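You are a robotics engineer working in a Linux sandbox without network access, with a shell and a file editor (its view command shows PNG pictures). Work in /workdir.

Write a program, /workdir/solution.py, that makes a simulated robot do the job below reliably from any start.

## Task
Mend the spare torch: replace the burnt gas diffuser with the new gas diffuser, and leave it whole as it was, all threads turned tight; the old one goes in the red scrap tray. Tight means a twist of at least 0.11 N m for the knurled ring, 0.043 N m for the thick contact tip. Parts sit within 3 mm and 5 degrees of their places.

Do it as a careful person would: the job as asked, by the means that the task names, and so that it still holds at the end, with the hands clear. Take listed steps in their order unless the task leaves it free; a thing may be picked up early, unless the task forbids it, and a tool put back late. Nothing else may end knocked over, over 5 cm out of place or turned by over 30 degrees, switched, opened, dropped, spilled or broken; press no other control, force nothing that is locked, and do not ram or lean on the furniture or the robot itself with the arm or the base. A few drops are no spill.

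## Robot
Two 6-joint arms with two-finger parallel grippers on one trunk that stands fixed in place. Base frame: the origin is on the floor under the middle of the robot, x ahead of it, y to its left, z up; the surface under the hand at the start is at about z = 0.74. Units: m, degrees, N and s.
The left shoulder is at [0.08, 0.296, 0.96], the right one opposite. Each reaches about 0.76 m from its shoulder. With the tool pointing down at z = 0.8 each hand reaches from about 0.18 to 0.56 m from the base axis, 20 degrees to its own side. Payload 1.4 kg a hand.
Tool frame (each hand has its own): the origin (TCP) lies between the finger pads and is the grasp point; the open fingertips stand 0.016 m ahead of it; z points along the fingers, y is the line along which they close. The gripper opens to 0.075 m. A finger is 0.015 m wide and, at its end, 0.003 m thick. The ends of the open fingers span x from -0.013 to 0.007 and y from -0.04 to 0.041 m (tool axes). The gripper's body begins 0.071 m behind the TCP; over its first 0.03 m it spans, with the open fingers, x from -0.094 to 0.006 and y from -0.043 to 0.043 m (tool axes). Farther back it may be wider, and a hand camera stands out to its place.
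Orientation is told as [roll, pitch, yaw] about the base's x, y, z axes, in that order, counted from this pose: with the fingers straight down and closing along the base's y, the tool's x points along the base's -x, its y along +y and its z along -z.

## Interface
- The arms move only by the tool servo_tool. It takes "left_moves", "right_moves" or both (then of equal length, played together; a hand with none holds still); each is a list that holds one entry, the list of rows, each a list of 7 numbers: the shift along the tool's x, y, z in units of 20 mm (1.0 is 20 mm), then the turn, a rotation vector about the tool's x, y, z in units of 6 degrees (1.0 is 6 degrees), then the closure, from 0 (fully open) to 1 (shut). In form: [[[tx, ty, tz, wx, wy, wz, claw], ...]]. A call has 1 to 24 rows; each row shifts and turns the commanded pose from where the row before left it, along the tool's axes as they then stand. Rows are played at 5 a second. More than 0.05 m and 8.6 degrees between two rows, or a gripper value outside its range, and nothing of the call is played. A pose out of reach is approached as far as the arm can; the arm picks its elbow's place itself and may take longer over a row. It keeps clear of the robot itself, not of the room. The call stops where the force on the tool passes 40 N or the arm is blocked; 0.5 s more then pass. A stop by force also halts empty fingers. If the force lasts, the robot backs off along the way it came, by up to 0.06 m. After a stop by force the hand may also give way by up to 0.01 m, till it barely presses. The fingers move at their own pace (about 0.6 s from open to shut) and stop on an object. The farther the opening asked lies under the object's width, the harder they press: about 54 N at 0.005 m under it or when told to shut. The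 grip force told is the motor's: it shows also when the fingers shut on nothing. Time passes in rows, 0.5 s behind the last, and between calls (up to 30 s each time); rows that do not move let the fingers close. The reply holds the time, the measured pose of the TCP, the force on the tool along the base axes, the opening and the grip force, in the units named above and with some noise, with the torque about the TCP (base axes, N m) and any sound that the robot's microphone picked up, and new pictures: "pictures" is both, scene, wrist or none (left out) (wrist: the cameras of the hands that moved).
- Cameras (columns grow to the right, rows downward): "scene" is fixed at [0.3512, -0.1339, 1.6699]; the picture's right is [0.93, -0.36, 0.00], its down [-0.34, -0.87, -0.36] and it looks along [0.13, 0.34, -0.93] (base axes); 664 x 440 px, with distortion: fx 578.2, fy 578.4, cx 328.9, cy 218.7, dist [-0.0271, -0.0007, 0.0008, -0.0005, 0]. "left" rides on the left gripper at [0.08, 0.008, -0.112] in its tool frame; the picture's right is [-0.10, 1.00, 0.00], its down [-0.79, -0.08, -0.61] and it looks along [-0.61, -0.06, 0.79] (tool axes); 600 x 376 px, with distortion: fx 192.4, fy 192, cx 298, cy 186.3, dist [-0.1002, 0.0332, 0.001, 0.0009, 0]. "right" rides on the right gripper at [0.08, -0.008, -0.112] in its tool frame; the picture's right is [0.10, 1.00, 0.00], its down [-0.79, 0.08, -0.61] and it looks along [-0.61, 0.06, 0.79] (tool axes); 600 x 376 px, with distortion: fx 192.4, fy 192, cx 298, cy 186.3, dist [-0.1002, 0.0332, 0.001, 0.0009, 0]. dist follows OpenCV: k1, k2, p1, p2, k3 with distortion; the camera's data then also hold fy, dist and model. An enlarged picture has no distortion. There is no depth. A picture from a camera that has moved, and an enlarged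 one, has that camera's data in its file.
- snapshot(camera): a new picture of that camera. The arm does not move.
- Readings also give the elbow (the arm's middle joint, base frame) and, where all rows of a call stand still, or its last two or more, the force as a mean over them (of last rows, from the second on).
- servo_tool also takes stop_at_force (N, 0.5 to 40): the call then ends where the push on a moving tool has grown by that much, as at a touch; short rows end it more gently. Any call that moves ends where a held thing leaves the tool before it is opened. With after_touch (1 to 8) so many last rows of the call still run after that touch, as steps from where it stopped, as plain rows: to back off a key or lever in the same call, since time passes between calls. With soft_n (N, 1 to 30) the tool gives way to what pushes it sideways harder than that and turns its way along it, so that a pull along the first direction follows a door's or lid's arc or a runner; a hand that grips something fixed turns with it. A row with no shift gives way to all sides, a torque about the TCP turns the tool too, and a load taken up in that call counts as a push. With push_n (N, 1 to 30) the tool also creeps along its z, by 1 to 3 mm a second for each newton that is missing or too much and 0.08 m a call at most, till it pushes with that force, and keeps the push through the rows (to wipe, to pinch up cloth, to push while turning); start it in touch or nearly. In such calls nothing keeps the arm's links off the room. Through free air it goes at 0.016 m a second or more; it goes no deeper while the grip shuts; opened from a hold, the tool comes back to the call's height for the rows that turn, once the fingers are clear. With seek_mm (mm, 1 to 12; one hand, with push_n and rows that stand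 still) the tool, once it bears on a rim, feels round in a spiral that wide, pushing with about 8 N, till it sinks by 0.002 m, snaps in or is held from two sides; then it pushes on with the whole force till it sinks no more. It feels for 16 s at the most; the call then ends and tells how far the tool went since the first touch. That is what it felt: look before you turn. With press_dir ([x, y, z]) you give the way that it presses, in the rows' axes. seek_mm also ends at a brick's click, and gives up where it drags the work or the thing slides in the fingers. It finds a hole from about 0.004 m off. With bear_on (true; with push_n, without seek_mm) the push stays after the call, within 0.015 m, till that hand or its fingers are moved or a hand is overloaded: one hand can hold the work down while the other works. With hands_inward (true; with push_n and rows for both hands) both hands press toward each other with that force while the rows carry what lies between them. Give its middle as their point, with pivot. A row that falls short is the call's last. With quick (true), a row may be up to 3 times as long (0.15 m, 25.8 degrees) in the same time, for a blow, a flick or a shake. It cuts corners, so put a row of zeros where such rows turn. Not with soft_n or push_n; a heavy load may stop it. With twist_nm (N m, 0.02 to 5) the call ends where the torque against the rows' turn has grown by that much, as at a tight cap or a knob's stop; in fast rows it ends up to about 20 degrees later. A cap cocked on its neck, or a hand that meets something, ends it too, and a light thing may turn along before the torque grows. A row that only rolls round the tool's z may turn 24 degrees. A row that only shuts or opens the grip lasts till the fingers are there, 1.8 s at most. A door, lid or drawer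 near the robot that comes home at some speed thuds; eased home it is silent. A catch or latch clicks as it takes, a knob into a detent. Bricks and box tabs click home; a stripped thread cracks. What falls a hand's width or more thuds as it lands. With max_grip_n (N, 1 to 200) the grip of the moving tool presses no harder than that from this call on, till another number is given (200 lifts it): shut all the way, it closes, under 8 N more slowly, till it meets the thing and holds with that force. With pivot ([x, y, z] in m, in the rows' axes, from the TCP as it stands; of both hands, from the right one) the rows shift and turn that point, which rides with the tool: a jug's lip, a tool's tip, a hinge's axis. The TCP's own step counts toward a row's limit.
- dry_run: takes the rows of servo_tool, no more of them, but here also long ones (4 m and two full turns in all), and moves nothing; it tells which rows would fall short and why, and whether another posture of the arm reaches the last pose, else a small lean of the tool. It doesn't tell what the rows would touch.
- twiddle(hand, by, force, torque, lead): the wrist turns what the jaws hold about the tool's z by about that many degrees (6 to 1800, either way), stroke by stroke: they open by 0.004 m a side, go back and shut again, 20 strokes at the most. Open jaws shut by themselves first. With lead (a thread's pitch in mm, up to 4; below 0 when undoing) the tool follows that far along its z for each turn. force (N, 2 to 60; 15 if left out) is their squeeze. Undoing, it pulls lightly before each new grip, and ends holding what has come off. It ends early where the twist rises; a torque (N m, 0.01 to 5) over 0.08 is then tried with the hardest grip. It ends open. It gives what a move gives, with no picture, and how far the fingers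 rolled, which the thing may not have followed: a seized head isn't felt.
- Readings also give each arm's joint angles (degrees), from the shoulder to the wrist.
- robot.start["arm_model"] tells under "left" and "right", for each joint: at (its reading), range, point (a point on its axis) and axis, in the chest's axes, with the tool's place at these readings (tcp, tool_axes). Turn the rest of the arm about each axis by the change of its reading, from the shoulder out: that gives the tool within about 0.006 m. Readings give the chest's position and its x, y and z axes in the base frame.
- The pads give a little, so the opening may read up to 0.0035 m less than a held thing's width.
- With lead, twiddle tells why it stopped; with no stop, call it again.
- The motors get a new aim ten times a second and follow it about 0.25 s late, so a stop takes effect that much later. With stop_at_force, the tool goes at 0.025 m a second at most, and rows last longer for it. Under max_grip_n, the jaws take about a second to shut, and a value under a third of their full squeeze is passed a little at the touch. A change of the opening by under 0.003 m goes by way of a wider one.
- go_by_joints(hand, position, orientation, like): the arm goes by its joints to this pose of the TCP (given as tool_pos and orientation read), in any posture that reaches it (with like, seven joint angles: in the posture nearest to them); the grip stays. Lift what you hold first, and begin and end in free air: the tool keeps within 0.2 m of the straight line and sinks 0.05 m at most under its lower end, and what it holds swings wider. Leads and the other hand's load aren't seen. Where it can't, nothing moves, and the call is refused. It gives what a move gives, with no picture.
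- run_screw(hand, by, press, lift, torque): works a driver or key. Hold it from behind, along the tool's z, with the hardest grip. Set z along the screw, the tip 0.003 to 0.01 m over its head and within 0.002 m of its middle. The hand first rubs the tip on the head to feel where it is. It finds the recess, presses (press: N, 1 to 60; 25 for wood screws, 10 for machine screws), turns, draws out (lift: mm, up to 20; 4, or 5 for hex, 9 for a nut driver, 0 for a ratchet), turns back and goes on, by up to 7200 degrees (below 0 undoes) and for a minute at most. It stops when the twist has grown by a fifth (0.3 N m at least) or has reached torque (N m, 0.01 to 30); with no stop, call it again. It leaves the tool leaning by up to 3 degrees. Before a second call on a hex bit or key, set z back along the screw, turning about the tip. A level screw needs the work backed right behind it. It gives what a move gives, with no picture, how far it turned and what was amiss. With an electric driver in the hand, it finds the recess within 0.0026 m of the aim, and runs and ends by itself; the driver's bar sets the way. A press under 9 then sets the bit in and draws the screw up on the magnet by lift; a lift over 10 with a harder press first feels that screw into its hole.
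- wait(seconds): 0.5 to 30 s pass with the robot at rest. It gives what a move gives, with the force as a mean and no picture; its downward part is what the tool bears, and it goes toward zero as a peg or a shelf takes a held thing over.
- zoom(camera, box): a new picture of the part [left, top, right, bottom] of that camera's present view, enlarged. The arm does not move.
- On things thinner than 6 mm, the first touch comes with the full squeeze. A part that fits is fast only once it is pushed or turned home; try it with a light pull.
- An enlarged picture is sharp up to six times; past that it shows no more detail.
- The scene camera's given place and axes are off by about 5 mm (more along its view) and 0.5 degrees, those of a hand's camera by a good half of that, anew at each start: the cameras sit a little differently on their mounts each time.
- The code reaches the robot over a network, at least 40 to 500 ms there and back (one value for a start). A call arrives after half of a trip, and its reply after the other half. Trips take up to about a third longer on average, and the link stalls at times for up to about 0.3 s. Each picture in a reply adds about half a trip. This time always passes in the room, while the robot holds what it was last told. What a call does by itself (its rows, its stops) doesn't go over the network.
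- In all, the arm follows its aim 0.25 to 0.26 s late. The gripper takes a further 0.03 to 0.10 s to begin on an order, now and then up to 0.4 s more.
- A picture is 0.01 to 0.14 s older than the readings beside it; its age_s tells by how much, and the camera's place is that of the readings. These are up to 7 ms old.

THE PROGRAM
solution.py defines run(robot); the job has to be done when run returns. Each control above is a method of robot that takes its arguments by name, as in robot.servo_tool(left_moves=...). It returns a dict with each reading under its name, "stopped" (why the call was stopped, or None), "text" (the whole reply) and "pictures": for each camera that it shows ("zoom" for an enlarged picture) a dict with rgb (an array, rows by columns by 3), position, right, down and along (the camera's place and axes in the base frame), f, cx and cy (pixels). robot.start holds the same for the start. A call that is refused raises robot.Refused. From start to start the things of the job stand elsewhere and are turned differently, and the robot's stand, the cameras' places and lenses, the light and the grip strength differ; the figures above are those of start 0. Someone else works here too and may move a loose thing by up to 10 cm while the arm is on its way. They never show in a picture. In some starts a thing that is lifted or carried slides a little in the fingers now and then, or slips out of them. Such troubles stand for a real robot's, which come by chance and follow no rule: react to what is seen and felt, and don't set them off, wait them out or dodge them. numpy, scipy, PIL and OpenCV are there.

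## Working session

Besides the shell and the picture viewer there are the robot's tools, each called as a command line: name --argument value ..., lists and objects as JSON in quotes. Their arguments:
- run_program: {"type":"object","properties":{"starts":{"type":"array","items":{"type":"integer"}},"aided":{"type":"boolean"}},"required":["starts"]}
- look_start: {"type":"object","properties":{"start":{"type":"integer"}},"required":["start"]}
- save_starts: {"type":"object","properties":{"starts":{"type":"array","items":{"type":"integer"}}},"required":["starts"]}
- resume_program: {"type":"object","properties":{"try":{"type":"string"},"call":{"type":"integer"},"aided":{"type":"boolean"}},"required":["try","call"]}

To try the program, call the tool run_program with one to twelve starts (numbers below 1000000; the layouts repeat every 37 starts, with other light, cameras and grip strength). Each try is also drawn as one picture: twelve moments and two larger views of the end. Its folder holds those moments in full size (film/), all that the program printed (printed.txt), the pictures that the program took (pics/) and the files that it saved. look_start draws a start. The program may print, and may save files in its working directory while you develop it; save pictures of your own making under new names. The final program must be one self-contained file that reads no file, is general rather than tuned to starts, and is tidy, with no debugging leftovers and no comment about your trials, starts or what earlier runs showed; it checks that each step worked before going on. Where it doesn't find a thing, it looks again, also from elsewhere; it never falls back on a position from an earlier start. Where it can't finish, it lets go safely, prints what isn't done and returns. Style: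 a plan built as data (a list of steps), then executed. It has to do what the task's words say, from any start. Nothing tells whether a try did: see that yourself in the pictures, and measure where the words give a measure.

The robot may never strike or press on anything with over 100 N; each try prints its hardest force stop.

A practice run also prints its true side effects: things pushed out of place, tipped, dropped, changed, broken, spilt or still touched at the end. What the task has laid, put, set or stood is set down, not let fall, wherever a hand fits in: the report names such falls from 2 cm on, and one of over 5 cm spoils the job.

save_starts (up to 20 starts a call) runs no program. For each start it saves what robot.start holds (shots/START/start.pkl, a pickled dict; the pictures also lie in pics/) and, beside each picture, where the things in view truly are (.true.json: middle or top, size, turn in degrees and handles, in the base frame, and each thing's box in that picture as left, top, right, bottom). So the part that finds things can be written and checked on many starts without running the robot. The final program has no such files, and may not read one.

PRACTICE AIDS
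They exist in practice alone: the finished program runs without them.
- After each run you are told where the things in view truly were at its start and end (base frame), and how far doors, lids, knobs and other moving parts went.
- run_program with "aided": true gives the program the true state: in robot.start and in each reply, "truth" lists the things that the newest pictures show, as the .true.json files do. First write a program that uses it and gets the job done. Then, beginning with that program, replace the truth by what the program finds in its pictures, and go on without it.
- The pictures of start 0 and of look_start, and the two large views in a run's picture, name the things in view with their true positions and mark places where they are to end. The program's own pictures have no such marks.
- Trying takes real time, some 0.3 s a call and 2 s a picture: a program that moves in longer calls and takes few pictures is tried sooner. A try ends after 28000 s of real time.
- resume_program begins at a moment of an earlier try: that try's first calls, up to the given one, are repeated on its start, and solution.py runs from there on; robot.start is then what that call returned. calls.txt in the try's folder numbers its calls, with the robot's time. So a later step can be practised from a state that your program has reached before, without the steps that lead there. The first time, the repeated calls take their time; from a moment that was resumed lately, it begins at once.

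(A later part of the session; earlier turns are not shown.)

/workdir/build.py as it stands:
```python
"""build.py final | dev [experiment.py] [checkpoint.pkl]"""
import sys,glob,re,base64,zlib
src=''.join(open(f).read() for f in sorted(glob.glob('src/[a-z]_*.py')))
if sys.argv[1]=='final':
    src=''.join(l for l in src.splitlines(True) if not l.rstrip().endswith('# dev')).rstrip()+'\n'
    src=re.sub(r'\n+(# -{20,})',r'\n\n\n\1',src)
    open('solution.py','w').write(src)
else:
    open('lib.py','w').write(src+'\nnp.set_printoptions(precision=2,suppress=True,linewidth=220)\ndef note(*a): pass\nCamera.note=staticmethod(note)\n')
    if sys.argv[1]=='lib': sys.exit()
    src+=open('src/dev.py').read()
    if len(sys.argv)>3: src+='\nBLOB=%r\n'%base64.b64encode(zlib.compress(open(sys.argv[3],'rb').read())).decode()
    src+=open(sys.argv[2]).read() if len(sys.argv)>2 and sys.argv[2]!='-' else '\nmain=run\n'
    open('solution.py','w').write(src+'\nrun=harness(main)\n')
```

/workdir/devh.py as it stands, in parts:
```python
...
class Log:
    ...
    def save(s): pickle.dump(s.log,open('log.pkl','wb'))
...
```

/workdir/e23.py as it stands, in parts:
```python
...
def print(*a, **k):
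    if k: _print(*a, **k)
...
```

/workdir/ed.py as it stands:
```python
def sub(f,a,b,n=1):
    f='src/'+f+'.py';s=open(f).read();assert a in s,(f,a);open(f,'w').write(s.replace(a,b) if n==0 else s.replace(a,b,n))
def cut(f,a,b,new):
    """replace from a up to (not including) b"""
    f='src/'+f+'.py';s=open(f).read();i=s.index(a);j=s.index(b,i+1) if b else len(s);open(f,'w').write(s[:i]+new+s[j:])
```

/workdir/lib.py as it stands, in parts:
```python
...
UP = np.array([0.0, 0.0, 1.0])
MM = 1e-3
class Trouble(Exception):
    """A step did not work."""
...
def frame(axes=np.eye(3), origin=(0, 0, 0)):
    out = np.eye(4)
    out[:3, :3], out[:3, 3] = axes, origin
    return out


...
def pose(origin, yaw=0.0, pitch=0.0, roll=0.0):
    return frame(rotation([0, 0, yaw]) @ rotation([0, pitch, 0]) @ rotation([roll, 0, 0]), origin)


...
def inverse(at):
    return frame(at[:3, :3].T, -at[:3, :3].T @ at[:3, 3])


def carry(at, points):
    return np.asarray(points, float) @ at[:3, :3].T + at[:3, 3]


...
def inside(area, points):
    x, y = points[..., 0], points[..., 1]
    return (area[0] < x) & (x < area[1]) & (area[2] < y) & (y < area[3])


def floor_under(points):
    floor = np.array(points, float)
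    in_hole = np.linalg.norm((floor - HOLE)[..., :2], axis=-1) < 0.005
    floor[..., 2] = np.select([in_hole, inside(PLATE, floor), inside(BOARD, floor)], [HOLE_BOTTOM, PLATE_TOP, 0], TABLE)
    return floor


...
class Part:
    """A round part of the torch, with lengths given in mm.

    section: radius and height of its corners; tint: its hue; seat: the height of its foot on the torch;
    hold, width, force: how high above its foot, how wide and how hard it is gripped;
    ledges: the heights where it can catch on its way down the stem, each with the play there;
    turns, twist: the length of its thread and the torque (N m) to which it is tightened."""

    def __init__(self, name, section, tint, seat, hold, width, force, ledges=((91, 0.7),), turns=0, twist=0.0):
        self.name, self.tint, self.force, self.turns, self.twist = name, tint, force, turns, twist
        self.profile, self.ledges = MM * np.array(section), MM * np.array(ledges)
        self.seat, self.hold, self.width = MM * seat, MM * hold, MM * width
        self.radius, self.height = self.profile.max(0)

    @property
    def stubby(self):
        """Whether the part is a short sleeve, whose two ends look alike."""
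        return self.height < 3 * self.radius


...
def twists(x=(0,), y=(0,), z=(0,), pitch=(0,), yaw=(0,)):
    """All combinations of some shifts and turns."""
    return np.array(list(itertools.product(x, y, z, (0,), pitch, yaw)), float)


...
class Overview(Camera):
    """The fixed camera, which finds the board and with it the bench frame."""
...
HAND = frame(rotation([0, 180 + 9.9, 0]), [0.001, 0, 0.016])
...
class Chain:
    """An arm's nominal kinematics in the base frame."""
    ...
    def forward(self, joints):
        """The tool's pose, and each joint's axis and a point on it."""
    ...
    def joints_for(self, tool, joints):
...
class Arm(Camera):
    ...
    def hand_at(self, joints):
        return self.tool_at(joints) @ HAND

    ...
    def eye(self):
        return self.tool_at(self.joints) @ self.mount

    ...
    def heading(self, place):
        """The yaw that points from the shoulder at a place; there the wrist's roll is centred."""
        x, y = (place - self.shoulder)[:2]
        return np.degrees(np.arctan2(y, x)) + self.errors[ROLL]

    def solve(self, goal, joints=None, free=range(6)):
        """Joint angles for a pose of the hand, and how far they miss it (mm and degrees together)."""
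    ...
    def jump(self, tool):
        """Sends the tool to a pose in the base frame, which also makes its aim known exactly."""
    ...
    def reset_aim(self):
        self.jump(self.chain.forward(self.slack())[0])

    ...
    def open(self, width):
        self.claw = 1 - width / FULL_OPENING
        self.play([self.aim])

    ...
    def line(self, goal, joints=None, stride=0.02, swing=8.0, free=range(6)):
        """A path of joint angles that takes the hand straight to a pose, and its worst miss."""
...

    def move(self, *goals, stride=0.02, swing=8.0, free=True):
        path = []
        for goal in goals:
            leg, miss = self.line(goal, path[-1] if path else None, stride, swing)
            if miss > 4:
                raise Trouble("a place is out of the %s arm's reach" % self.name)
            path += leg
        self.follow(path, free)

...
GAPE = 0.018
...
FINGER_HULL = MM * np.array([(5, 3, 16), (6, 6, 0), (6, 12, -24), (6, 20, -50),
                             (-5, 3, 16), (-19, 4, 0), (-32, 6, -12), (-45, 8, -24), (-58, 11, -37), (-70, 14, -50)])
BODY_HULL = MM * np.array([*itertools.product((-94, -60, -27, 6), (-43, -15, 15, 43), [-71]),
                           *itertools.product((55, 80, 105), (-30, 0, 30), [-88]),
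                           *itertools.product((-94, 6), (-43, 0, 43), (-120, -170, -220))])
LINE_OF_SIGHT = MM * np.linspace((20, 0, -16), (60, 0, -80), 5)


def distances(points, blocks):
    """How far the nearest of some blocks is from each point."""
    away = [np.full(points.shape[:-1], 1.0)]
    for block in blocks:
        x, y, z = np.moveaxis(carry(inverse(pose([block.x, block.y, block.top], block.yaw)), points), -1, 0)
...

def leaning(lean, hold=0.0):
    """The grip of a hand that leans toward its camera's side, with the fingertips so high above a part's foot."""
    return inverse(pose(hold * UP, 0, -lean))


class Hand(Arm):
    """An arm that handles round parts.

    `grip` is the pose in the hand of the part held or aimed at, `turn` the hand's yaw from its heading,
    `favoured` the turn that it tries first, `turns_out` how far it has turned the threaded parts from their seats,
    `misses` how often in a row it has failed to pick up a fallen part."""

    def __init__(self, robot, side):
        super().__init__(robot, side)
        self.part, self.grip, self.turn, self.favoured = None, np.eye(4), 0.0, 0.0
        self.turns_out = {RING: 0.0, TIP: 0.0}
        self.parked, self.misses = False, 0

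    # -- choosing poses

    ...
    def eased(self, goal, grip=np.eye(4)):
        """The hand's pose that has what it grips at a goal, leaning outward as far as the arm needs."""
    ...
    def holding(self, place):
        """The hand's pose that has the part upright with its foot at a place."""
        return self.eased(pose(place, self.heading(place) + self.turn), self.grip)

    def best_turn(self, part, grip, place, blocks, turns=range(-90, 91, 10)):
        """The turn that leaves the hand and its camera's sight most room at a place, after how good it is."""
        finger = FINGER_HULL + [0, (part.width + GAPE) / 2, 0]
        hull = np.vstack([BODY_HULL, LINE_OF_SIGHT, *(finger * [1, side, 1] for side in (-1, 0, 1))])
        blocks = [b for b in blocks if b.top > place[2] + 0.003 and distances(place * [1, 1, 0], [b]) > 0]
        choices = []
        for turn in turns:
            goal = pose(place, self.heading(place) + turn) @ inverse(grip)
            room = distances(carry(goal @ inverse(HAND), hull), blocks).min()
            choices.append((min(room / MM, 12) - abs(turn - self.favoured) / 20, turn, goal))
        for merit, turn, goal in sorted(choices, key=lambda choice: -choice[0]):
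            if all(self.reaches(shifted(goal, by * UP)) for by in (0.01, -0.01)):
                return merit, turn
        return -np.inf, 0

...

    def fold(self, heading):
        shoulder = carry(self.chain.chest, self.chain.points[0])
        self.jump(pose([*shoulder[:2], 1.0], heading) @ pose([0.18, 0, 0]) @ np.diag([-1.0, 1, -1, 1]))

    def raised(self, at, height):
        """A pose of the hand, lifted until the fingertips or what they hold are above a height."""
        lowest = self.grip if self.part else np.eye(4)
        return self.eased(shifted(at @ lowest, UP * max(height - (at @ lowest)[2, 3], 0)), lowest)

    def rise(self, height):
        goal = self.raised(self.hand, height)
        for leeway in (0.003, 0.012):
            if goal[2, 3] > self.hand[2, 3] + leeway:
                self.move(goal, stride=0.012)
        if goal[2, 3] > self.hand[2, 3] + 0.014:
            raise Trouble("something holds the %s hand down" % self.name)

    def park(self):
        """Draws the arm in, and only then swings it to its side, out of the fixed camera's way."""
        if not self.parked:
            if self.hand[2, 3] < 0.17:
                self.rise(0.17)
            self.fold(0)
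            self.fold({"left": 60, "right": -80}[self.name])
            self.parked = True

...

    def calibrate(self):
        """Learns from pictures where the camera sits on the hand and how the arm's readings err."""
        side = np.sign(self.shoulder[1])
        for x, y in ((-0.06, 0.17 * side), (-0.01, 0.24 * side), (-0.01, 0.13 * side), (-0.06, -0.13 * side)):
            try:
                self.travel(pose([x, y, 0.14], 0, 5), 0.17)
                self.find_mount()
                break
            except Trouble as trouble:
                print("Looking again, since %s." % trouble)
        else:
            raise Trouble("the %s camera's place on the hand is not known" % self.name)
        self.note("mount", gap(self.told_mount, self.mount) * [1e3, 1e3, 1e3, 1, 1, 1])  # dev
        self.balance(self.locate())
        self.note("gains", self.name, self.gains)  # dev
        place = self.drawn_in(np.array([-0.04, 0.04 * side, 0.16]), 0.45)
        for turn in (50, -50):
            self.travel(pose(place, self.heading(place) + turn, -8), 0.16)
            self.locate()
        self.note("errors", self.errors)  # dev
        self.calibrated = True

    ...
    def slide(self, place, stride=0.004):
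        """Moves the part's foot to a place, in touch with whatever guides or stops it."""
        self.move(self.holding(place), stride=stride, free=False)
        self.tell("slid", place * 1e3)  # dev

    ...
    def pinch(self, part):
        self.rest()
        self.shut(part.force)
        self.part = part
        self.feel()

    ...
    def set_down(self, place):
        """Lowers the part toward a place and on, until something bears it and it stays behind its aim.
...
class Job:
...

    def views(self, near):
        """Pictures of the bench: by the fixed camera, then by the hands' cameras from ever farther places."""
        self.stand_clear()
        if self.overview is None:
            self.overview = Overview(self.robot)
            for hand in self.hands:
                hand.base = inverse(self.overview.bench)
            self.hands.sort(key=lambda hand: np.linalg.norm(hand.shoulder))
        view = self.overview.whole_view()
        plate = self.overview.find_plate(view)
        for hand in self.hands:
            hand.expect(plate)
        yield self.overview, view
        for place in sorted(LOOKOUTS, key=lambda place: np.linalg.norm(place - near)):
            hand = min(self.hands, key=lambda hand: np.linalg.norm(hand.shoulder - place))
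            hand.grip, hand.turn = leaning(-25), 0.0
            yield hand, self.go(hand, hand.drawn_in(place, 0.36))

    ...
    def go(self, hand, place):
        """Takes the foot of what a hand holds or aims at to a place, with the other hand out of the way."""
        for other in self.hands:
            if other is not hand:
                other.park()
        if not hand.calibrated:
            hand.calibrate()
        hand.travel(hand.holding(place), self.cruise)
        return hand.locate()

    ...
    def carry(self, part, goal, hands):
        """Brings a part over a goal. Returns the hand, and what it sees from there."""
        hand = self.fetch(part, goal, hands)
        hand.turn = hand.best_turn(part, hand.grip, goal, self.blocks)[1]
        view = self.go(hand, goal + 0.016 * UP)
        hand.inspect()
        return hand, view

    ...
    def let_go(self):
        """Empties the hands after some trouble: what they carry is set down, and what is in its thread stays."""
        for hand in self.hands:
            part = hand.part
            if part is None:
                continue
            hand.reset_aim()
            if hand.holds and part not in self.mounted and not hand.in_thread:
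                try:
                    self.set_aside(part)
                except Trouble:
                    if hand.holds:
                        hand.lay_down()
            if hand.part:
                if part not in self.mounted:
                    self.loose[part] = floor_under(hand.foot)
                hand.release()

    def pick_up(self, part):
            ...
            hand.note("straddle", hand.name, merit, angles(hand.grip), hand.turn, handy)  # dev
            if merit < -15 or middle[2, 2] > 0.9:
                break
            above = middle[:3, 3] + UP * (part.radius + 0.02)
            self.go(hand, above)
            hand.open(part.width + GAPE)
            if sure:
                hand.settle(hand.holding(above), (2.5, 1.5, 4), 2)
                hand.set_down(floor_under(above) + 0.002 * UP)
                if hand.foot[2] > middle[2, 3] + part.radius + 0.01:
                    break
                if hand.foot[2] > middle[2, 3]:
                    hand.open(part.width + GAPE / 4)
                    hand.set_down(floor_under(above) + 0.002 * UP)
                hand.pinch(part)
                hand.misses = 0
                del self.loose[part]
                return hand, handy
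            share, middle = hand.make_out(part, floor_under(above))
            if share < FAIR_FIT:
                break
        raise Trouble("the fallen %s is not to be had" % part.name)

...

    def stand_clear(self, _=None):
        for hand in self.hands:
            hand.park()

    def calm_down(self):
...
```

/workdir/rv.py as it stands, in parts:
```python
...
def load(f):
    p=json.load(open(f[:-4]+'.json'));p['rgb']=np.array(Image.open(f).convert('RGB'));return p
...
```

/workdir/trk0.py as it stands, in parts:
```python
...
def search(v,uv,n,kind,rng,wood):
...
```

View /workdir/runs/045_start523/film.png

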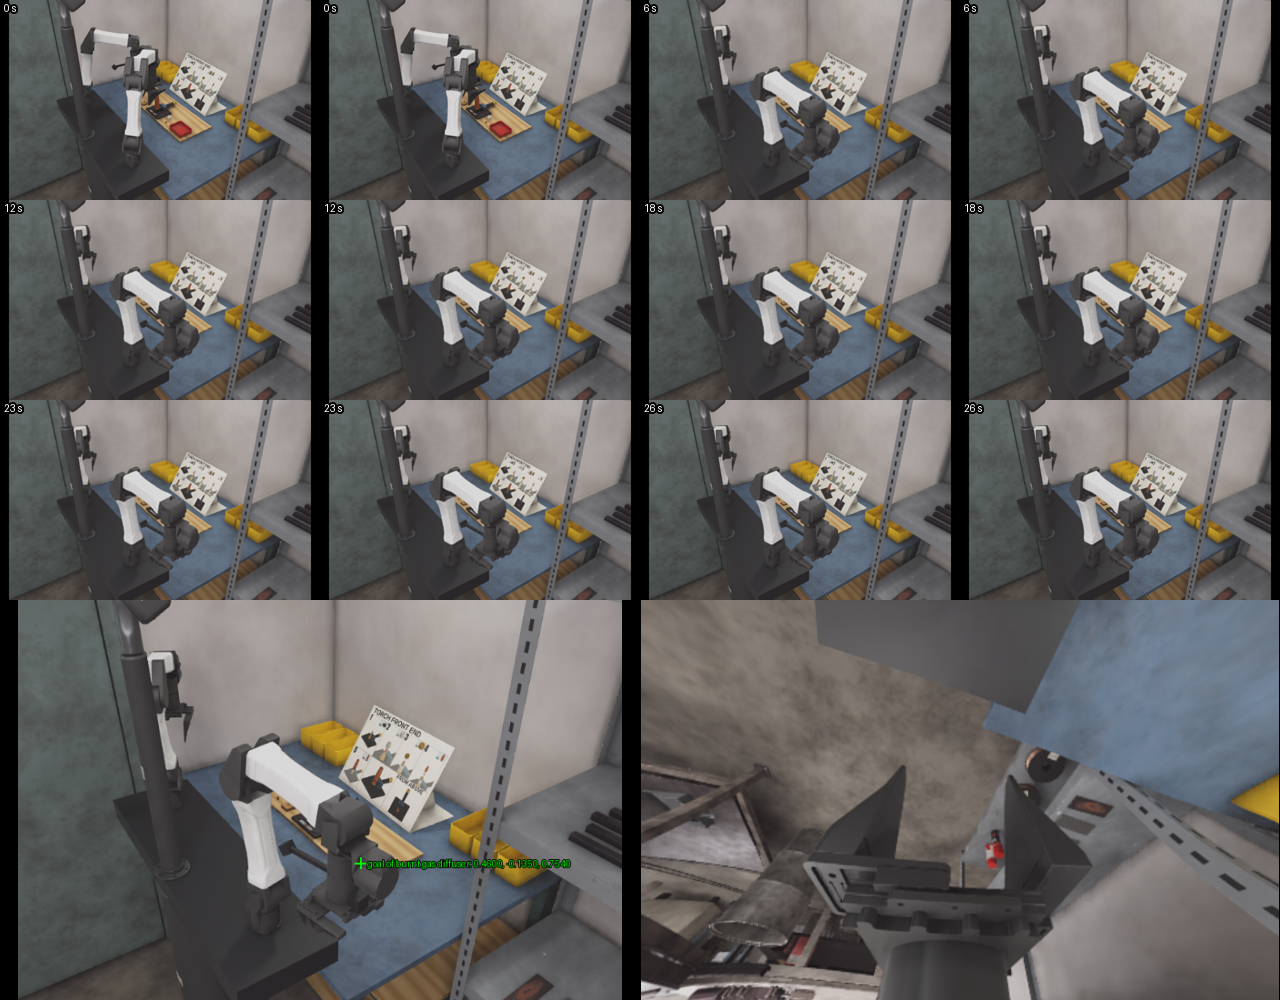

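View /workdir/runs/045_start523/pics/006_zoom.png

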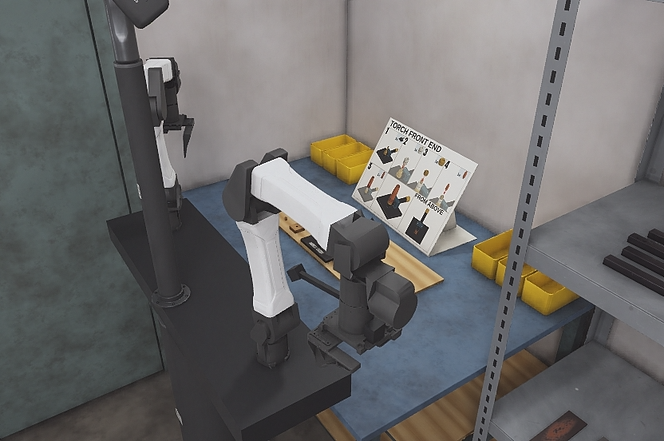

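```bash
cd /workdir && cat runs/045_start523/pics/006_zoom.json | tr -d ' \n' | cut -c1-600; echo; cat rv.py; ls tmp | head -100 | tr '\n' ' '; ls shots | tr '\n' ' '
```

```text
{"position":[-0.3266,-1.0854,1.7008],"right":[0.8313,-0.5559,0.0],"down":[-0.2838,-0.4244,-0.8599],"along":[0.478,0.7148,-0.5105],"f":570.1,"cx":328.4,"cy":219.2,"age_s":0.021}

"""offline helpers: views of a run"""
import glob,json,pickle,numpy as np,cv2
from PIL import Image
import lib
from lib import *
def load(f):
    p=json.load(open(f[:-4]+'.json'));p['rgb']=np.array(Image.open(f).convert('RGB'));return p
class Run:
    def __init__(s,name):
        s.dir=sorted(glob.glob('runs/%s*'%name),key=len)[0]
        s.files=sorted((f for f in glob.glob(s.dir+'/pics/*.png') if '/000_' not in f),key=lambda f:int(f.split('/')[-1].split('_')[0]))
        s.log=pickle.load(open(s.dir+'/log.pkl','rb'));n=sum(len(r['pictures']) for _,_,r in s.log[1:]);s.files=s.files[len(s.files)-n:]
        s.meta={n:(p,d) for n,p,d in pickle.load(open(s.dir+'/views.pkl','rb'))}
    def view(s,n):
        v=View(load(s.files[n-1]))
        if n in s.meta: v.pose,v.d=s.meta[n]; v.hand=v.pose@inverse(v.d['mount'])@HAND if 'mount' in v.d else None
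        return v
def draw(v,pts=(),sc=1.5,col=(0,255,0),im=None,r=.7):
    if im is None: im=cv2.resize(v.rgb.clip(0,255).astype(np.uint8),None,fx=sc,fy=sc,interpolation=cv2.INTER_CUBIC)
    for p in np.reshape(pts,(-1,2)):
        if abs(p).max()<5000: cv2.circle(im,tuple(int(x) for x in ((p+.5)*sc-.5)*16),int(16*r),col,-1,cv2.LINE_AA,4)
    return im
def sheet(ims,cols,out='tmp/m.png',labels=None):
    h=max(i.shape[0] for i in ims);w=max(i.shape[1] for i in ims);rows=-(-len(ims)//cols)
    M=np.zeros((rows*h,cols*w,3),np.uint8)
    for k,i in enumerate(ims):
        i=np.ascontiguousarray(i)
        if labels: cv2.putText(i,str(labels[k]),(3,14),cv2.FONT_HERSHEY_SIMPLEX,.45,(255,255,0),1,cv2.LINE_AA)
        M[k//cols*h:k//cols*h+i.shape[0],k%cols*w:k%cols*w+i.shape[1]]=i
    Image.fromarray(M).save(out)
def gam(im,g=.7): return (255*(im/255.)**g).astype(np.uint8)
if __name__=='__main__':
    import sys
    R=Run(sys.argv[1]);cols=int(sys.argv[2]);sc=float(sys.argv[3]);ns=[int(a) for a in sys.argv[4:]]
    sheet([gam(draw(R.view(n),sc=sc),.8) for n in ns],cols,labels=ns)
a.png a1.py a2.py a3.py a4.py a5.py a6.py a7.py a8.py a9.py aims2.pkl b.png bias.py bright.py bright2.py bright3.py c1.py curve.py dbg.txt elb.py elb2.py eng.py ent.py f1.py fk.py h1.py hold.py i1.py i2.py i3.py i4.py insp.py l1.py l2.py l3.py l4.py l5.py l6.py lay.py look.py m.png m1.png m2.py m3.py m4.py meas.py mis.py miss.py o1.txt o2.txt p45.py rel.py s1.py s2.py steep.py story.sh stuck.py t1.py tilt.py tints.py tq.py tr1.py tr2.py trunk.py yaws.py 0 1 10 11 12 13 14 15 16 17 18 19 2 3 370 371 372 373 374 375 376 377 378 379 380 381 382 383 384 385 386 387 388 389 390 391 392 393 394 395 396 397 398 399 4 400 401 407 408 409 410 411 412 413 414 415 416 417 418 419 420 421 422 423 424 425 426 427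 428 429 430 431 432 433 434 444 445 446 447 448 449 450 451 452 453 454 455 456 457 458 459 460 461 462 463 464 465 466 467 468 469 470 471 472 473 474 475 481 482 483 484 485 486 487 488 489 490 491 492 493 494 495 496 497 498 499 5 500 501 502 503 504 505 506 507 508 6 7 8 9 
```

```bash
cd /workdir && python3 - <<'EOF'
import glob,json,numpy as np
P={}
for f in glob.glob('shots/*/pics/*scene.json')+glob.glob('runs/*/pics/000_scene.json'):
    if 'true' in f: continue
    k=int(f.split('/')[1].split('start')[-1].split('_')[0]); P[k]=json.load(open(f))['position']
A=np.array(list(P.values())); print(len(P)); print(np.percentile(A,[0,2,10,50,90,98,100],axis=0).round(2))
print([(k,p) for k,p in P.items() if p[0]<0.1 or abs(p[1])>.5])
EOF
grep -n -E "TROUBLE|grasped|inspect|fetch|!!|spot|make_out|on_stem|STEP" runs/045_start529/dbg.txt | cut -c1-170 | head -24; sed -n 33,43p runs/045_start526/dbg.txt | cut -c1-200
```

```text
214
[[-0.33 -1.09  1.07]
 [ 0.   -0.65  1.36]
 [ 0.12 -0.22  1.68]
 [ 0.25  0.09  1.73]
 [ 0.32  0.27  2.01]
 [ 0.35  0.45  2.07]
 [ 0.37  0.55  2.08]]
[(396, [0.0405, -0.2015, 2.0169]), (496, [0.0715, -0.1281, 2.0136]), (460, [-0.001, 0.0806, 2.0256]), (388, [0.095, 0.0935, 1.7169]), (504, [0.3583, 0.5505, 1.6202]), (490, [0.2472, -0.6521, 1.207]), (455, [0.0791, 0.3046, 2.0354]), (393, [0.1498, -0.7555, 1.0729]), (449, [0.0924, 0.2942, 2.0124]), (410, [0.3301, 0.5007, 1.5749]), (452, [0.1222, -0.6466, 1.3578]), (505, [0.0675, 0.0675, 2.0503]), (376, [0.2519, -0.6055, 1.3584]), (430, [-0.02, -0.1706, 2.0374]), (384, [0.0917, 0.0267, 1.6777]), (432, [0.1088, -0.9573, 1.5013]), (397, [-0.1789, -0.8617, 1.1564]), (463, [0.1706, -0.5876, 1.4712]), (74, [-0.0093, 0.1414, 1.9786]), (40, [0.2644, -0.6281, 1.3908]), (27, [0.0818, 0.2348, 1.6821]), (22, [0.0217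, -0.1429, 2.0239]), (527, [0.2635, -0.5077, 1.4639]), (79, [0.2377, -0.6341, 1.3462]), (523, [-0.3266, -1.0854, 1.7008]), (521, [0.0873, 0.1064, 2.0373]), (121, [0.064, 0.0036, 2.049])]
2:#0 p0 0s STEP 0 find the torch, the tray and the new diffuser
5:#8 p4 6s make_out scene new diffuser [7.5 -97. 0. ] [3.4 -95.03 11. ] [0. -0. 1.] 0.842
8:#8 p4 6s STEP 1 pull the nozzle off
9:#8 p4 6s fetch left nozzle 10.4 [0. 8. 0.]
17:#25 p10 46s on_stem left nozzle [0.13 0.53 37.94] 0.698 0.966
25:#34 p13 63s grasped [-0.8 1. 67.9 -27. -7.4 0. ] foot [-0.22 0.4 38. ] [-1. 0.7 -0. ] 0.01 28.7 35.4
26:#35 p13 69s !! servo_tool None ['heard: pop']
29:#38 p15 71s inspect nozzle [-3.1 -0.3 -29.7 -0. 7.4 -0. ] [-3.2 -0. -29.7 0. 8. 0. ] 0.809 [-3. -0. -30. 0. 8.2 0.1] 0.806
30:#41 p15 80s !! servo_tool stopped in row 19 (left hand): the held thing left the tool; the commanded pose is now the measured one ['heard: thud', 'stopped in row 19 (l
31:#42 p15 82s TROUBLE ^^ File "solution.py", line 853, in follow self.play([*aims, *[aims[-1]] * hold]) ~~~~~~~~~^^^^^^^^^^^^^^^^^^^^^^^^^^^^^ File "solution.py", line 8
32:#44 p15 84s !! servo_tool None ['heard: thud, thud']
34:#50 p17 90s make_out scene nozzle [-110.6 260.8 -10. ] [-61.35 291.6 4.17] [-0.46 0.89 0.01] 0.00963
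35:#51 p18 90s make_out scene nozzle [10.5 -4.5 11.8] [-0.76 0.06 54.8 ] [-0. 0. 1.] 0.357
36:#52 p19 90s make_out scene nozzle [19.5 -9. 11.8] [1.15 3.16 54.8 ] [0. 0. 1.] 0.369
38:#57 p21 116s make_out left nozzle [-110.6 260.8 -10. ] [-105.9 279.53 33. ] [0. 0. 1.] 0.0456
39:#58 p22 116s make_out left nozzle [22.5 -39. 11.8] [20.47 -21.33 54.8 ] [-0. -0. 1.] 0.272
40:#59 p23 116s make_out left nozzle [49.5 -87. 0. ] [16.6 -97.62 9.82] [-0.85 -0.52 0.01] 0.255
41:#60 p24 116s make_out left nozzle [-4.5 -147. 0. ] [18.23 -100.39 11.8 ] [-0.85 -0.53 0.02] 0.238
42:#61 p25 116s make_out left nozzle [34.5 -241.5 0. ] [27.41 -228.27 43. ] [0. -0. 1.] 0.151
43:#62 p26 116s make_out left nozzle [-28.5 145.5 0. ] [-46.84 144.76 43. ] [-0. 0. 1.] 0.291
44:#63 p27 116s make_out left nozzle [67.5 99. 0. ] [50.94 82.5 43. ] [-0. -0. 1.] 0.314
45:#64 p28 116s make_out left nozzle [3. -150. 0.] [-1.94 -134.32 43. ] [0. 0. 1.] 0.204
46:#65 p29 116s make_out left nozzle [-36. 150. 0.] [-47.43 145.01 43. ] [-0. 0. 1.] 0.331
47:#66 p30 116s make_out left nozzle [-21. -99. 0.] [-7.66 -117.33 43. ] [0. 0. 1.] 0.272
#49 p18 69s make_out scene nozzle [-52.5 139.5 -10. ] [-22.26 138.2 23.68] [0.99 -0.13 0.02] 0.774
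#49 p18 69s tray [8. -235. 46. 56. 28. 0.] False
#49 p18 69s straddle left 11.7 [0. -0. 0.] 5.8 False
#53 p19 88s locate [139 26] [-0.19 -0.52 -0.26 0.03 -0.03 0.03 -0.55 -0.42 0.29] [0.11 0.3 -0.22]
#55 p20 90s make_out left nozzle [-22.26 138.2 0. ] [-22.61 137.9 26.53] [0.99 -0.13 0.01] 0.734
#55 p20 90s straddle left 11.7 [0. -0. 0.] 5.72 False
#59 p21 100s locate [140 27] [-0.31 -0.48 -0.1 -0. 0.03 -0.12 -0.17 0.2 0.04] [-0.44 -0.12 0.08]
#61 p21 106s slid [-22.61 137.9 4. ] [-22.2 136.5 4.9 -7.6 0. -0.1] foot [-22.24 136.52 4.9 ] [0.3 -0.1 1.3] -0.01 45.8 0
#62 p21 108s slid [-22.61 137.9 0.25] [-22.1 137.2 1.6 -7.6 -0.2 -0.1] foot [-22.14 137.23 1.63] [-0.3 -0.4 4.1] -0.02 45.8 0.4
#63 p21 110s slid [-22.61 137.9 -4.41] [-22. 137. 1.4 -7.6 -0.3 -0.1] foot [-22.02 136.96 1.4 ] [-2. 0.6 6.2] -0.03 45.8 0.4
#65 p21 112s TROUBLE cover self.tumble(*self.pick_up(part)) ~~~~~~~~~~~~^^^^^^ File "solution.py", line 1645, in pick_up hand.pinch(part) ~~~~~~~~~~^^^^^^ File "solution.py", line 1181, in pinch self.
```

View /workdir/runs/045_start523/pics/000_scene.png

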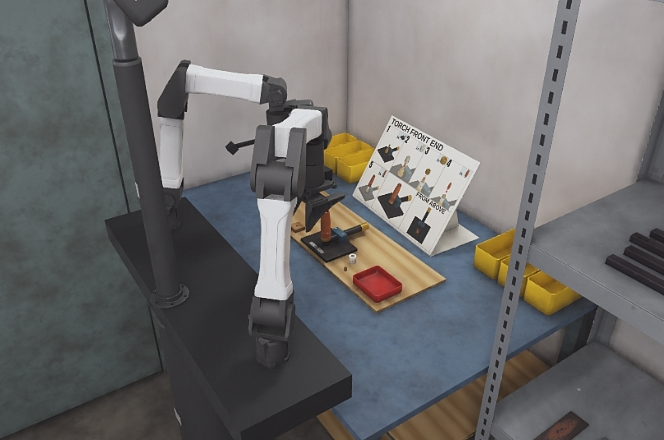

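```bash
cd /workdir && python3 - <<'EOF'
import glob,json,numpy as np,cv2
from PIL import Image
ims=[np.array(Image.open(glob.glob('shots/%d/pics/*scene.png'%k)[0]).convert('RGB')) for k in (393,397,432,452,490,410)]
ims=[cv2.resize(i,(498,330)) for i in ims]
Image.fromarray(np.vstack([np.hstack(ims[:3]),np.hstack(ims[3:])])).save('tmp/m.png')
import re
for f in sorted(glob.glob('runs/*/dbg.txt')):
    L=open(f).read().split('\n')
    for i,l in enumerate(L):
        if '!!' in l and 'left the tool' in l:
            step=[x for x in L[:i] if 'STEP' in x]
            g=[x for x in L[:i] if 'grasped' in x]
            pop=[x for x in L[:i] if 'pop' in x]
            mo=[x for x in L[i:] if 'make_out' in x and float(x.split()[-1])>.5][:1]
            print(f.split('/')[1], step[-1].split('STEP')[1][:16] if step else '', 'grasp',g[-1].split()[2] if g else '', 'pop',pop[-1].split()[2] if pop else '', 'slip',l.split()[2], re.search(r'row \d+',l).group(0) if 'row' in l else '', re.findall(r'\[.*?\]',mo[0])[1:3] if mo else None)
EOF
```

```text
011_start0  grasp 811s pop  slip 922s row 8 None
019_start10  1 pull the nozz grasp 49s pop 55s slip 65s row 15 None
020_start18  12 press the no grasp 870s pop 51s slip 876s row 9 None
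022_start37  1 pull the nozz grasp 55s pop  slip 62s row 24 ['[6.84 -0.19 54.8 ]', '[-0. -0. 1.]']
023_start37  grasp 517s pop 60s slip 660s row 13 ['[-131.91 78.16 4.09]', '[-0.06 1. 0.01]']
023_start45  grasp 271s pop 51s slip 371s row 3 ['[-88.23 209.11 33. ]', '[0. 0. 1.]']
026_start40  3 stand the con grasp 98s pop 57s slip 203s row 22 ['[-16.91 133.58 23. ]', '[-0. 0. 1.]']
028_start113  3 stand the con grasp 710s pop 63s slip 918s row 23 ['[-18.12 135.56 23. ]', '[0. 0. 1.]']
028_start76  3 stand the con grasp 731s pop 64s slip 1201s row 8 ['[-3.09 -9.16 30.8 ]', '[0. -0. 1.]']
028_start81  4 unscrew the k grasp 1143s pop 52s slip 1164s row 8 ['[140.67 -6.19 20.77]', '[-0.01 -1. 0.02]']
031_start113  1 pull the nozz grasp 52s pop 58s slip 68s row 21 ['[-175.05 281.89 5.33]', '[-0.79 0.62 0. ]']
031_start113  1 pull the nozz grasp 52s pop 58s slip 217s row 14 ['[-166.84 276.51 5.51]', '[-0.78 0.62 0. ]']
031_start113  3 stand the con grasp 393s pop 58s slip 550s row 23 ['[41.8 109.78 16.65]', '[-0.87 0.5 0.01]']
032_start76  3 stand the con grasp 112s pop 64s slip 289s row 23 ['[-19.59 166.3 6.16]', '[0.13 0.99 -0.1 ]']
032_start76  3 stand the con grasp 112s pop 64s slip 366s row 3 ['[-1.5 -10.56 30.8 ]', '[0. 0. 1.]']
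033_start112  12 press the no grasp 880s pop 54s slip 888s row 16 ['[-150.55 204.39 4.33]', '[-0.5 -0.86 -0.01]']
042_start113  10 start the co grasp 776s pop 71s slip 784s row 12 ['[-62.1 139.31 7.2 ]', '[-0.96 -0.28 -0.04]']
043_start192  8 start the knu grasp 863s pop 79s slip 945s row 4 ['[-14.06 91.67 17.67]', '[-0.39 -0.92 0.02]']
043_start194  8 start the knu grasp 539s pop 71s slip 598s row 2 ['[-198.91 -44.48 -0.98]', '[0.96 -0.26 0.11]']
044_start371  10 start the co grasp 1461s pop 54s slip 1466s row 9 ['[-19.32 132.84 23. ]', '[-0. 0. 1.]']
045_start521  1 pull the nozz grasp 53s pop 59s slip 70s row 24 ['[-143.45 221.74 6.54]', '[-0.41 -0.91 -0.01]']
045_start524  1 pull the nozz grasp 50s pop 56s slip 64s row 14 ['[-111.08 177.55 5.72]', '[-0.77 0.63 -0. ]']
045_start526  1 pull the nozz grasp 49s pop 55s slip 63s row 15 ['[-22.26 138.2 23.68]', '[0.99 -0.13 0.02]']
045_start529  1 pull the nozz grasp 63s pop 69s slip 80s row 19 None
```

View /workdir/tmp/m.png

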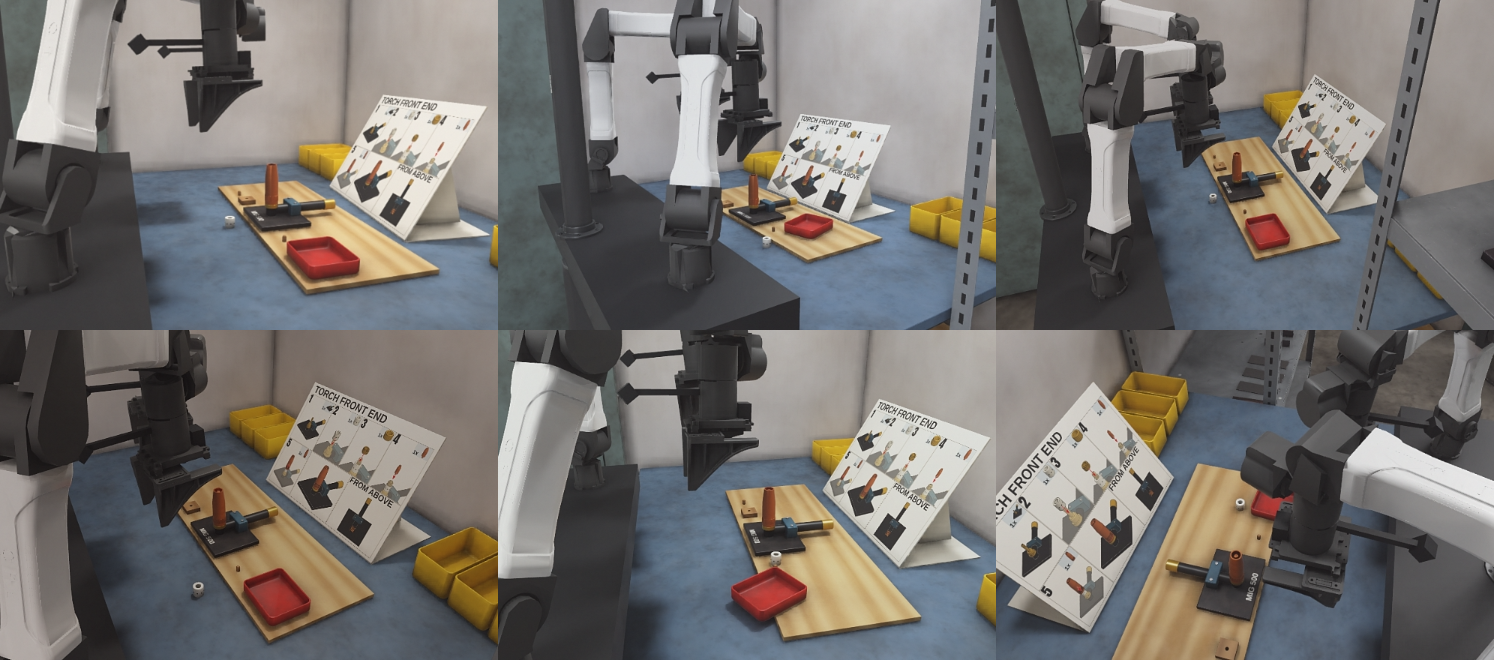

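```bash
cd /workdir && python3 - <<'EOF'
import glob,json,numpy as np,itertools,collections
import lib
from lib import *
P={}
for f in glob.glob('shots/*/pics/*scene.json')+glob.glob('runs/*/pics/000_scene.json'):
    if 'true' in f: continue
    k=int(f.split('/')[1].split('start')[-1].split('_')[0]); P[k]=json.load(open(f))['position']
import pickle
s=pickle.load(open('shots/397/start.pkl','rb')); c=Chain(s,'right'); sh=carry(c.chest,c.points[0])
t=pose([*sh[:2],1.0],0)@pose([.18,0,0])@np.diag([-1.,1,-1,1]); j=c.joints_for(t,c.joints_for(t,c.home)); print(j,c.forward(j)[2]-[*sh[:2],0], c.limits[0])
FOLDED=np.array(list(itertools.product(np.arange(-.12,.29,.04),(-.06,0,.06),np.arange(.98,1.35,.04))))
def shade(eye,side,h):
    pts=carry(pose([.08,.296*side,0],h),FOLDED)-eye
    return inside((.28,.72,-.26,.46),eye+pts*(eye[2]-.75)/np.maximum(-pts[:,2:],1e-3)).mean()
C=collections.Counter()
for k,e in P.items():
    e=np.array(e)
    r=[shade(e,-1,h) for h in (-80,-40,0,40,70)]; l=[shade(e,1,h) for h in (60,30,0,-40)]
    C[(np.argmin(r),np.argmin(l))]+=1
    if r[0]>.01 or l[0]>.01 or e[1]<-.55: print(k,e,np.round(r,2),np.round(l,2))
print(C)
EOF
```

```text
[  0.04 -10.33 109.38  80.95  90.     0.01] [[ 0.    0.    0.92]
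 [ 0.02  0.    0.96]
 [-0.03  0.    1.22]
 [ 0.22  0.    1.24]
 [ 0.26  0.    1.17]
 [ 0.22 -0.    1.13]] [-148.  173.]
490 [ 0.25 -0.65  1.21] [0.   0.06 0.07 0.02 0.  ] [0. 0. 0. 0.]
393 [ 0.15 -0.76  1.07] [0.01 0.02 0.   0.   0.  ] [0. 0. 0. 0.]
452 [ 0.12 -0.65  1.36] [0.03 0.17 0.2  0.11 0.01] [0. 0. 0. 0.]
376 [ 0.25 -0.61  1.36] [0.   0.08 0.15 0.05 0.  ] [0. 0. 0. 0.]
473 [0.14 0.44 2.01] [0.   0.   0.   0.01 0.  ] [0.01 0.21 0.33 0.22]
432 [ 0.11 -0.96  1.5 ] [0.02 0.2  0.19 0.08 0.01] [0. 0. 0. 0.]
397 [-0.18 -0.86  1.16] [0.09 0.04 0.03 0.03 0.03] [0. 0. 0. 0.]
463 [ 0.17 -0.59  1.47] [0.   0.14 0.27 0.13 0.  ] [0.   0.   0.   0.01]
40 [ 0.26 -0.63  1.39] [0.   0.06 0.16 0.04 0.  ] [0. 0. 0. 0.]
79 [ 0.24 -0.63  1.35] [0.   0.09 0.14 0.05 0.  ] [0. 0. 0. 0.]
523 [-0.33 -1.09  1.7 ] [0.45 0.42 0.36 0.38 0.33] [0. 0. 0. 0.]
150 [0.14 0.47 1.53] [0. 0. 0. 0. 0.] [0.05 0.26 0.33 0.17]
Counter({(np.int64(0), np.int64(0)): 209, (np.int64(4), np.int64(0)): 3, (np.int64(2), np.int64(0)): 1, (np.int64(3), np.int64(0)): 1})
```

```bash
cd /workdir && cat > tmp/p46.py <<'EOF'
import sys; sys.path.insert(0,'/workdir')
from ed import *
# parking
sub('e_hand', """LINE_OF_SIGHT = MM * np.linspace((20, 0, -16), (60, 0, -80), 5)
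""", """LINE_OF_SIGHT = MM * np.linspace((20, 0, -16), (60, 0, -80), 5)

# Points along the folded arm, from the floor under its shoulder, and the headings at which it can wait.
FOLDED_ARM = np.linspace([(0, 0, 0.96), (-0.03, 0, 1.23), (0.24, 0, 1.24), (0.1, 0, 1.08)],
                         [(-0.03, 0, 1.23), (0.24, 0, 1.24), (0.18, 0, 0.99), (0.28, 0, 1.08)], 12).reshape(-1, 3)
NOOKS = {"left": (60, 30, 0), "right": (-80, 60, 0)}
""")
sub('e_hand', """    `misses` how often in a row it has failed to pick up a fallen part.\"\"\"
""", """    `misses` how often in a row it has failed to pick up a fallen part, `parked` the heading at which it waits,
    `nooks` the headings for waiting, first that which leaves the fixed camera the best view.\"\"\"
""")
sub('e_hand', """        self.parked, self.misses = False, 0
""", """        self.parked, self.misses = None, 0
        self.nooks = sorted(NOOKS[side], key=lambda heading: round(8 * self.hidden_share(heading)))
""")
sub('e_hand', """    def fold(self, heading):
        shoulder = carry(self.chain.chest, self.chain.points[0])
        self.jump(pose([*shoulder[:2], 1.0], heading) @ pose([0.18, 0, 0]) @ np.diag([-1.0, 1, -1, 1]))
""", """    def facing(self, heading):
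        \"\"\"The place under the shoulder in the base frame, turned to a heading.\"\"\"
        return pose(carry(self.chain.chest, self.chain.points[0]) * [1, 1, 0], heading)

    def fold(self, heading):
        self.jump(self.facing(heading) @ pose([0.18, 0, 1.0]) @ np.diag([-1.0, 1, -1, 1]))

    def hidden_share(self, heading):
        \"\"\"How much of the arm, folded at a heading, is between the fixed camera and the bench.\"\"\"
        eye = np.array(self.robot.start["pictures"]["scene"]["position"])
        rays = carry(self.facing(heading), FOLDED_ARM) - eye
        return inside((0.3, 0.75, -0.26, 0.4), eye + rays * (eye[2] - 0.75) / np.maximum(-rays[:, 2:], MM)).mean()
""")
cut('e_hand', "    def park(self):", "    def calibrate(self):", '''    def park(self, heading):
        """Draws the arm in, and only then swings it to a heading."""
        if self.parked is None and self.hand[2, 3] < 0.17:
            self.rise(0.17)
        if self.parked != heading:
            self.fold(0)
            self.fold(heading)
            self.parked = heading

    def travel(self, goal, height):
        """Goes up, across and down to a pose, with the fingers above a height on the way."""
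        if self.parked is not None:
            self.fold(0)
            self.parked = None
        self.rise(height)
        self.reset_aim()
        self.move(self.raised(goal, height), self.eased(goal))

    def clear_height(self, at, height, blocks):
        """How high the part must be, at most a given height, for it and the hand at a pose to clear some blocks."""
        foot, around = (at @ self.grip)[:3, 3], self.part.height * np.linspace(-0.5, 0.5, 3)
        points = np.vstack([carry(at, hull(self.part)), foot + twists(around, around)[:, :3]]) - foot[2] * UP
        levels = np.arange(0.045, height, 0.01)
        return next((level for level in levels if distances(points + level * UP, blocks).min() > 0.025), height)

    def ferry(self, goal, height, blocks):
        """Carries the part to a pose, no higher than some blocks make it necessary."""
        way = [self.hand_at(joints) for joints in [self.joints, *self.line(goal)[0]]]
        needed = ndimage.maximum_filter1d([self.clear_height(at, height, blocks) for at in way], 3)
        along = 0.018 * np.arange(len(way))
        heights = (needed - abs(along[:, None] - along)).max(1)
        self.rise(heights[0])
        self.reset_aim()
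        path = [self.joints]
        for at, level in zip(way[1:], heights[1:]):
            path.append(self.solve(self.raised(at, level), path[-1])[0])
        self.move(self.eased(goal), first=path[1:])

''')
sub('e_hand', """        finger = FINGER_HULL + [0, (part.width + GAPE) / 2, 0]
        hull = np.vstack([BODY_HULL, LINE_OF_SIGHT, *(finger * [1, side, 1] for side in (-1, 0, 1))])
        blocks = [b""", """        blocks = [b""")
sub('e_hand', "distances(carry(goal @ inverse(HAND), hull), blocks)", "distances(carry(goal, hull(part)), blocks)")
sub('e_hand', """def leaning(lean, hold=0.0):""", '''def hull(part):
    """Points of the hand, opened for a part, and of its camera's line of sight, in the hand frame."""
    fingers = [(FINGER_HULL + [0, (part.width + GAPE) / 2, 0]) * [1, side, 1] for side in (-1, 0, 1)]
    return carry(inverse(HAND), np.vstack([BODY_HULL, LINE_OF_SIGHT, *fingers]))


def leaning(lean, hold=0.0):''')
sub('d_arm', """    def move(self, *goals, stride=0.02, swing=8.0, free=True):
        path = []
""", """    def move(self, *goals, stride=0.02, swing=8.0, free=True, first=()):
        \"\"\"Takes the hand along a first stretch of joint angles, and on in straight lines to some poses.\"\"\"
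        path = list(first)
""")
sub('f_job', """                other.park()
""", """                other.park(NOOKS[other.name][0])
""")
sub('f_job', """        hand.travel(hand.holding(place), self.cruise)
""", """        if hand.part:
            hand.ferry(hand.holding(place), self.cruise, self.blocks)
        else:
            hand.travel(hand.holding(place), self.cruise)
""")
sub('f_job', """            hand.park()
""", """            hand.park(hand.nooks[0])
""")
sub('f_job', """    def views(self, near):
""", """    def find_bench(self):
        \"\"\"Finds the bench with the fixed camera. If it does not show, the arms will wait elsewhere next time.\"\"\"
        try:
            self.overview = Overview(self.robot)
        except Trouble:
            for hand in self.hands:
                hand.nooks.append(hand.nooks.pop(0))
            raise
        for hand in self.hands:
            hand.base = inverse(self.overview.bench)
        self.hands.sort(key=lambda hand: np.linalg.norm(hand.shoulder))

    def views(self, near):
""")
sub('f_job', """            self.overview = Overview(self.robot)
            for hand in self.hands:
                hand.base = inverse(self.overview.bench)
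            self.hands.sort(key=lambda hand: np.linalg.norm(hand.shoulder))
        view = self""", """            self.find_bench()
        view = self""")
sub('f_job', """    def stand_clear(self, _=None):
        for hand in self.hands:
""", """    def stand_clear(self, _=None):
        for hand in sorted(self.hands, key=lambda hand: hand.parked is not None):
""")
# propped parts
sub('f_job', """                hand.set_down(floor_under(above) + 0.002 * UP)
                if hand.foot[2] > middle[2, 3] + part.radius + 0.01:
                    break
                if hand.foot[2] > middle[2, 3]:
                    hand.open(part.width + GAPE / 4)
                    hand.set_down(floor_under(above) + 0.002 * UP)
                hand.pinch(part)
""", """                hand.straddle(part, middle[:3, 3])
""")
sub('e_hand', """    @property
    def holds(self):
""", '''    def straddle(self, part, middle):
        """Lowers the fingers around a lying part and grips it: at the floor, or higher if it seems propped up."""
        floor, underside = floor_under(middle) + 0.002 * UP, middle - (part.radius - 0.002) * UP
        if underside[2] > floor[2] + 0.006 and self.misses % 2:
            self.slide(underside)
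        else:
            self.set_down(floor)
        if self.foot[2] > middle[2] + part.radius + 0.01:
            raise Trouble("something keeps the fingers from the fallen %s" % part.name)
        if self.foot[2] > middle[2]:
            self.open(part.width + GAPE / 4)
            self.set_down(floor)
        self.pinch(part)

    @property
    def holds(self):
''')
EOF
python3 tmp/p46.py && python3 build.py lib && grep -n "parked\|\.park(" src/*.py && python3 - <<'EOF'
import glob,json,numpy as np,itertools,collections,pickle,types
from lib import *
P={}
for f in glob.glob('shots/*/pics/*scene.json')+glob.glob('runs/*/pics/000_scene.json'):
    if 'true' in f: continue
    k=int(f.split('/')[1].split('start')[-1].split('_')[0]); P[k]=json.load(open(f))['position']
s=pickle.load(open('shots/397/start.pkl','rb')); r=types.SimpleNamespace(start=s)
H=[Hand(r,'left'),Hand(r,'right')]
for k,e in P.items():
    s['pictures']['scene']['position']=e
    v=[[h.hidden_share(x) for x in NOOKS[h.name]] for h in H]
    if v[0][0]>0 or v[1][0]>0: print(k,np.array(e),np.round(v,2).tolist())
EOF
```

```text
src/e_hand.py:49:    `misses` how often in a row it has failed to pick up a fallen part, `parked` the heading at which it waits,
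src/e_hand.py:56:        self.parked, self.misses = None, 0
src/e_hand.py:161:        if self.parked is None and self.hand[2, 3] < 0.17:
src/e_hand.py:163:        if self.parked != heading:
src/e_hand.py:166:            self.parked = heading
src/e_hand.py:170:        if self.parked is not None:
src/e_hand.py:172:            self.parked = None
src/f_job.py:135:                other.park(NOOKS[other.name][0])
src/f_job.py:394:        for hand in sorted(self.hands, key=lambda hand: hand.parked is not None):
src/f_job.py:395:            hand.park(hand.nooks[0])
397 [-0.18 -0.86  1.16] [[0.0, 0.0, 0.0], [0.08, 0.02, 0.02]]
523 [-0.33 -1.09  1.7 ] [[0.0, 0.0, 0.0], [0.56, 0.33, 0.46]]
```

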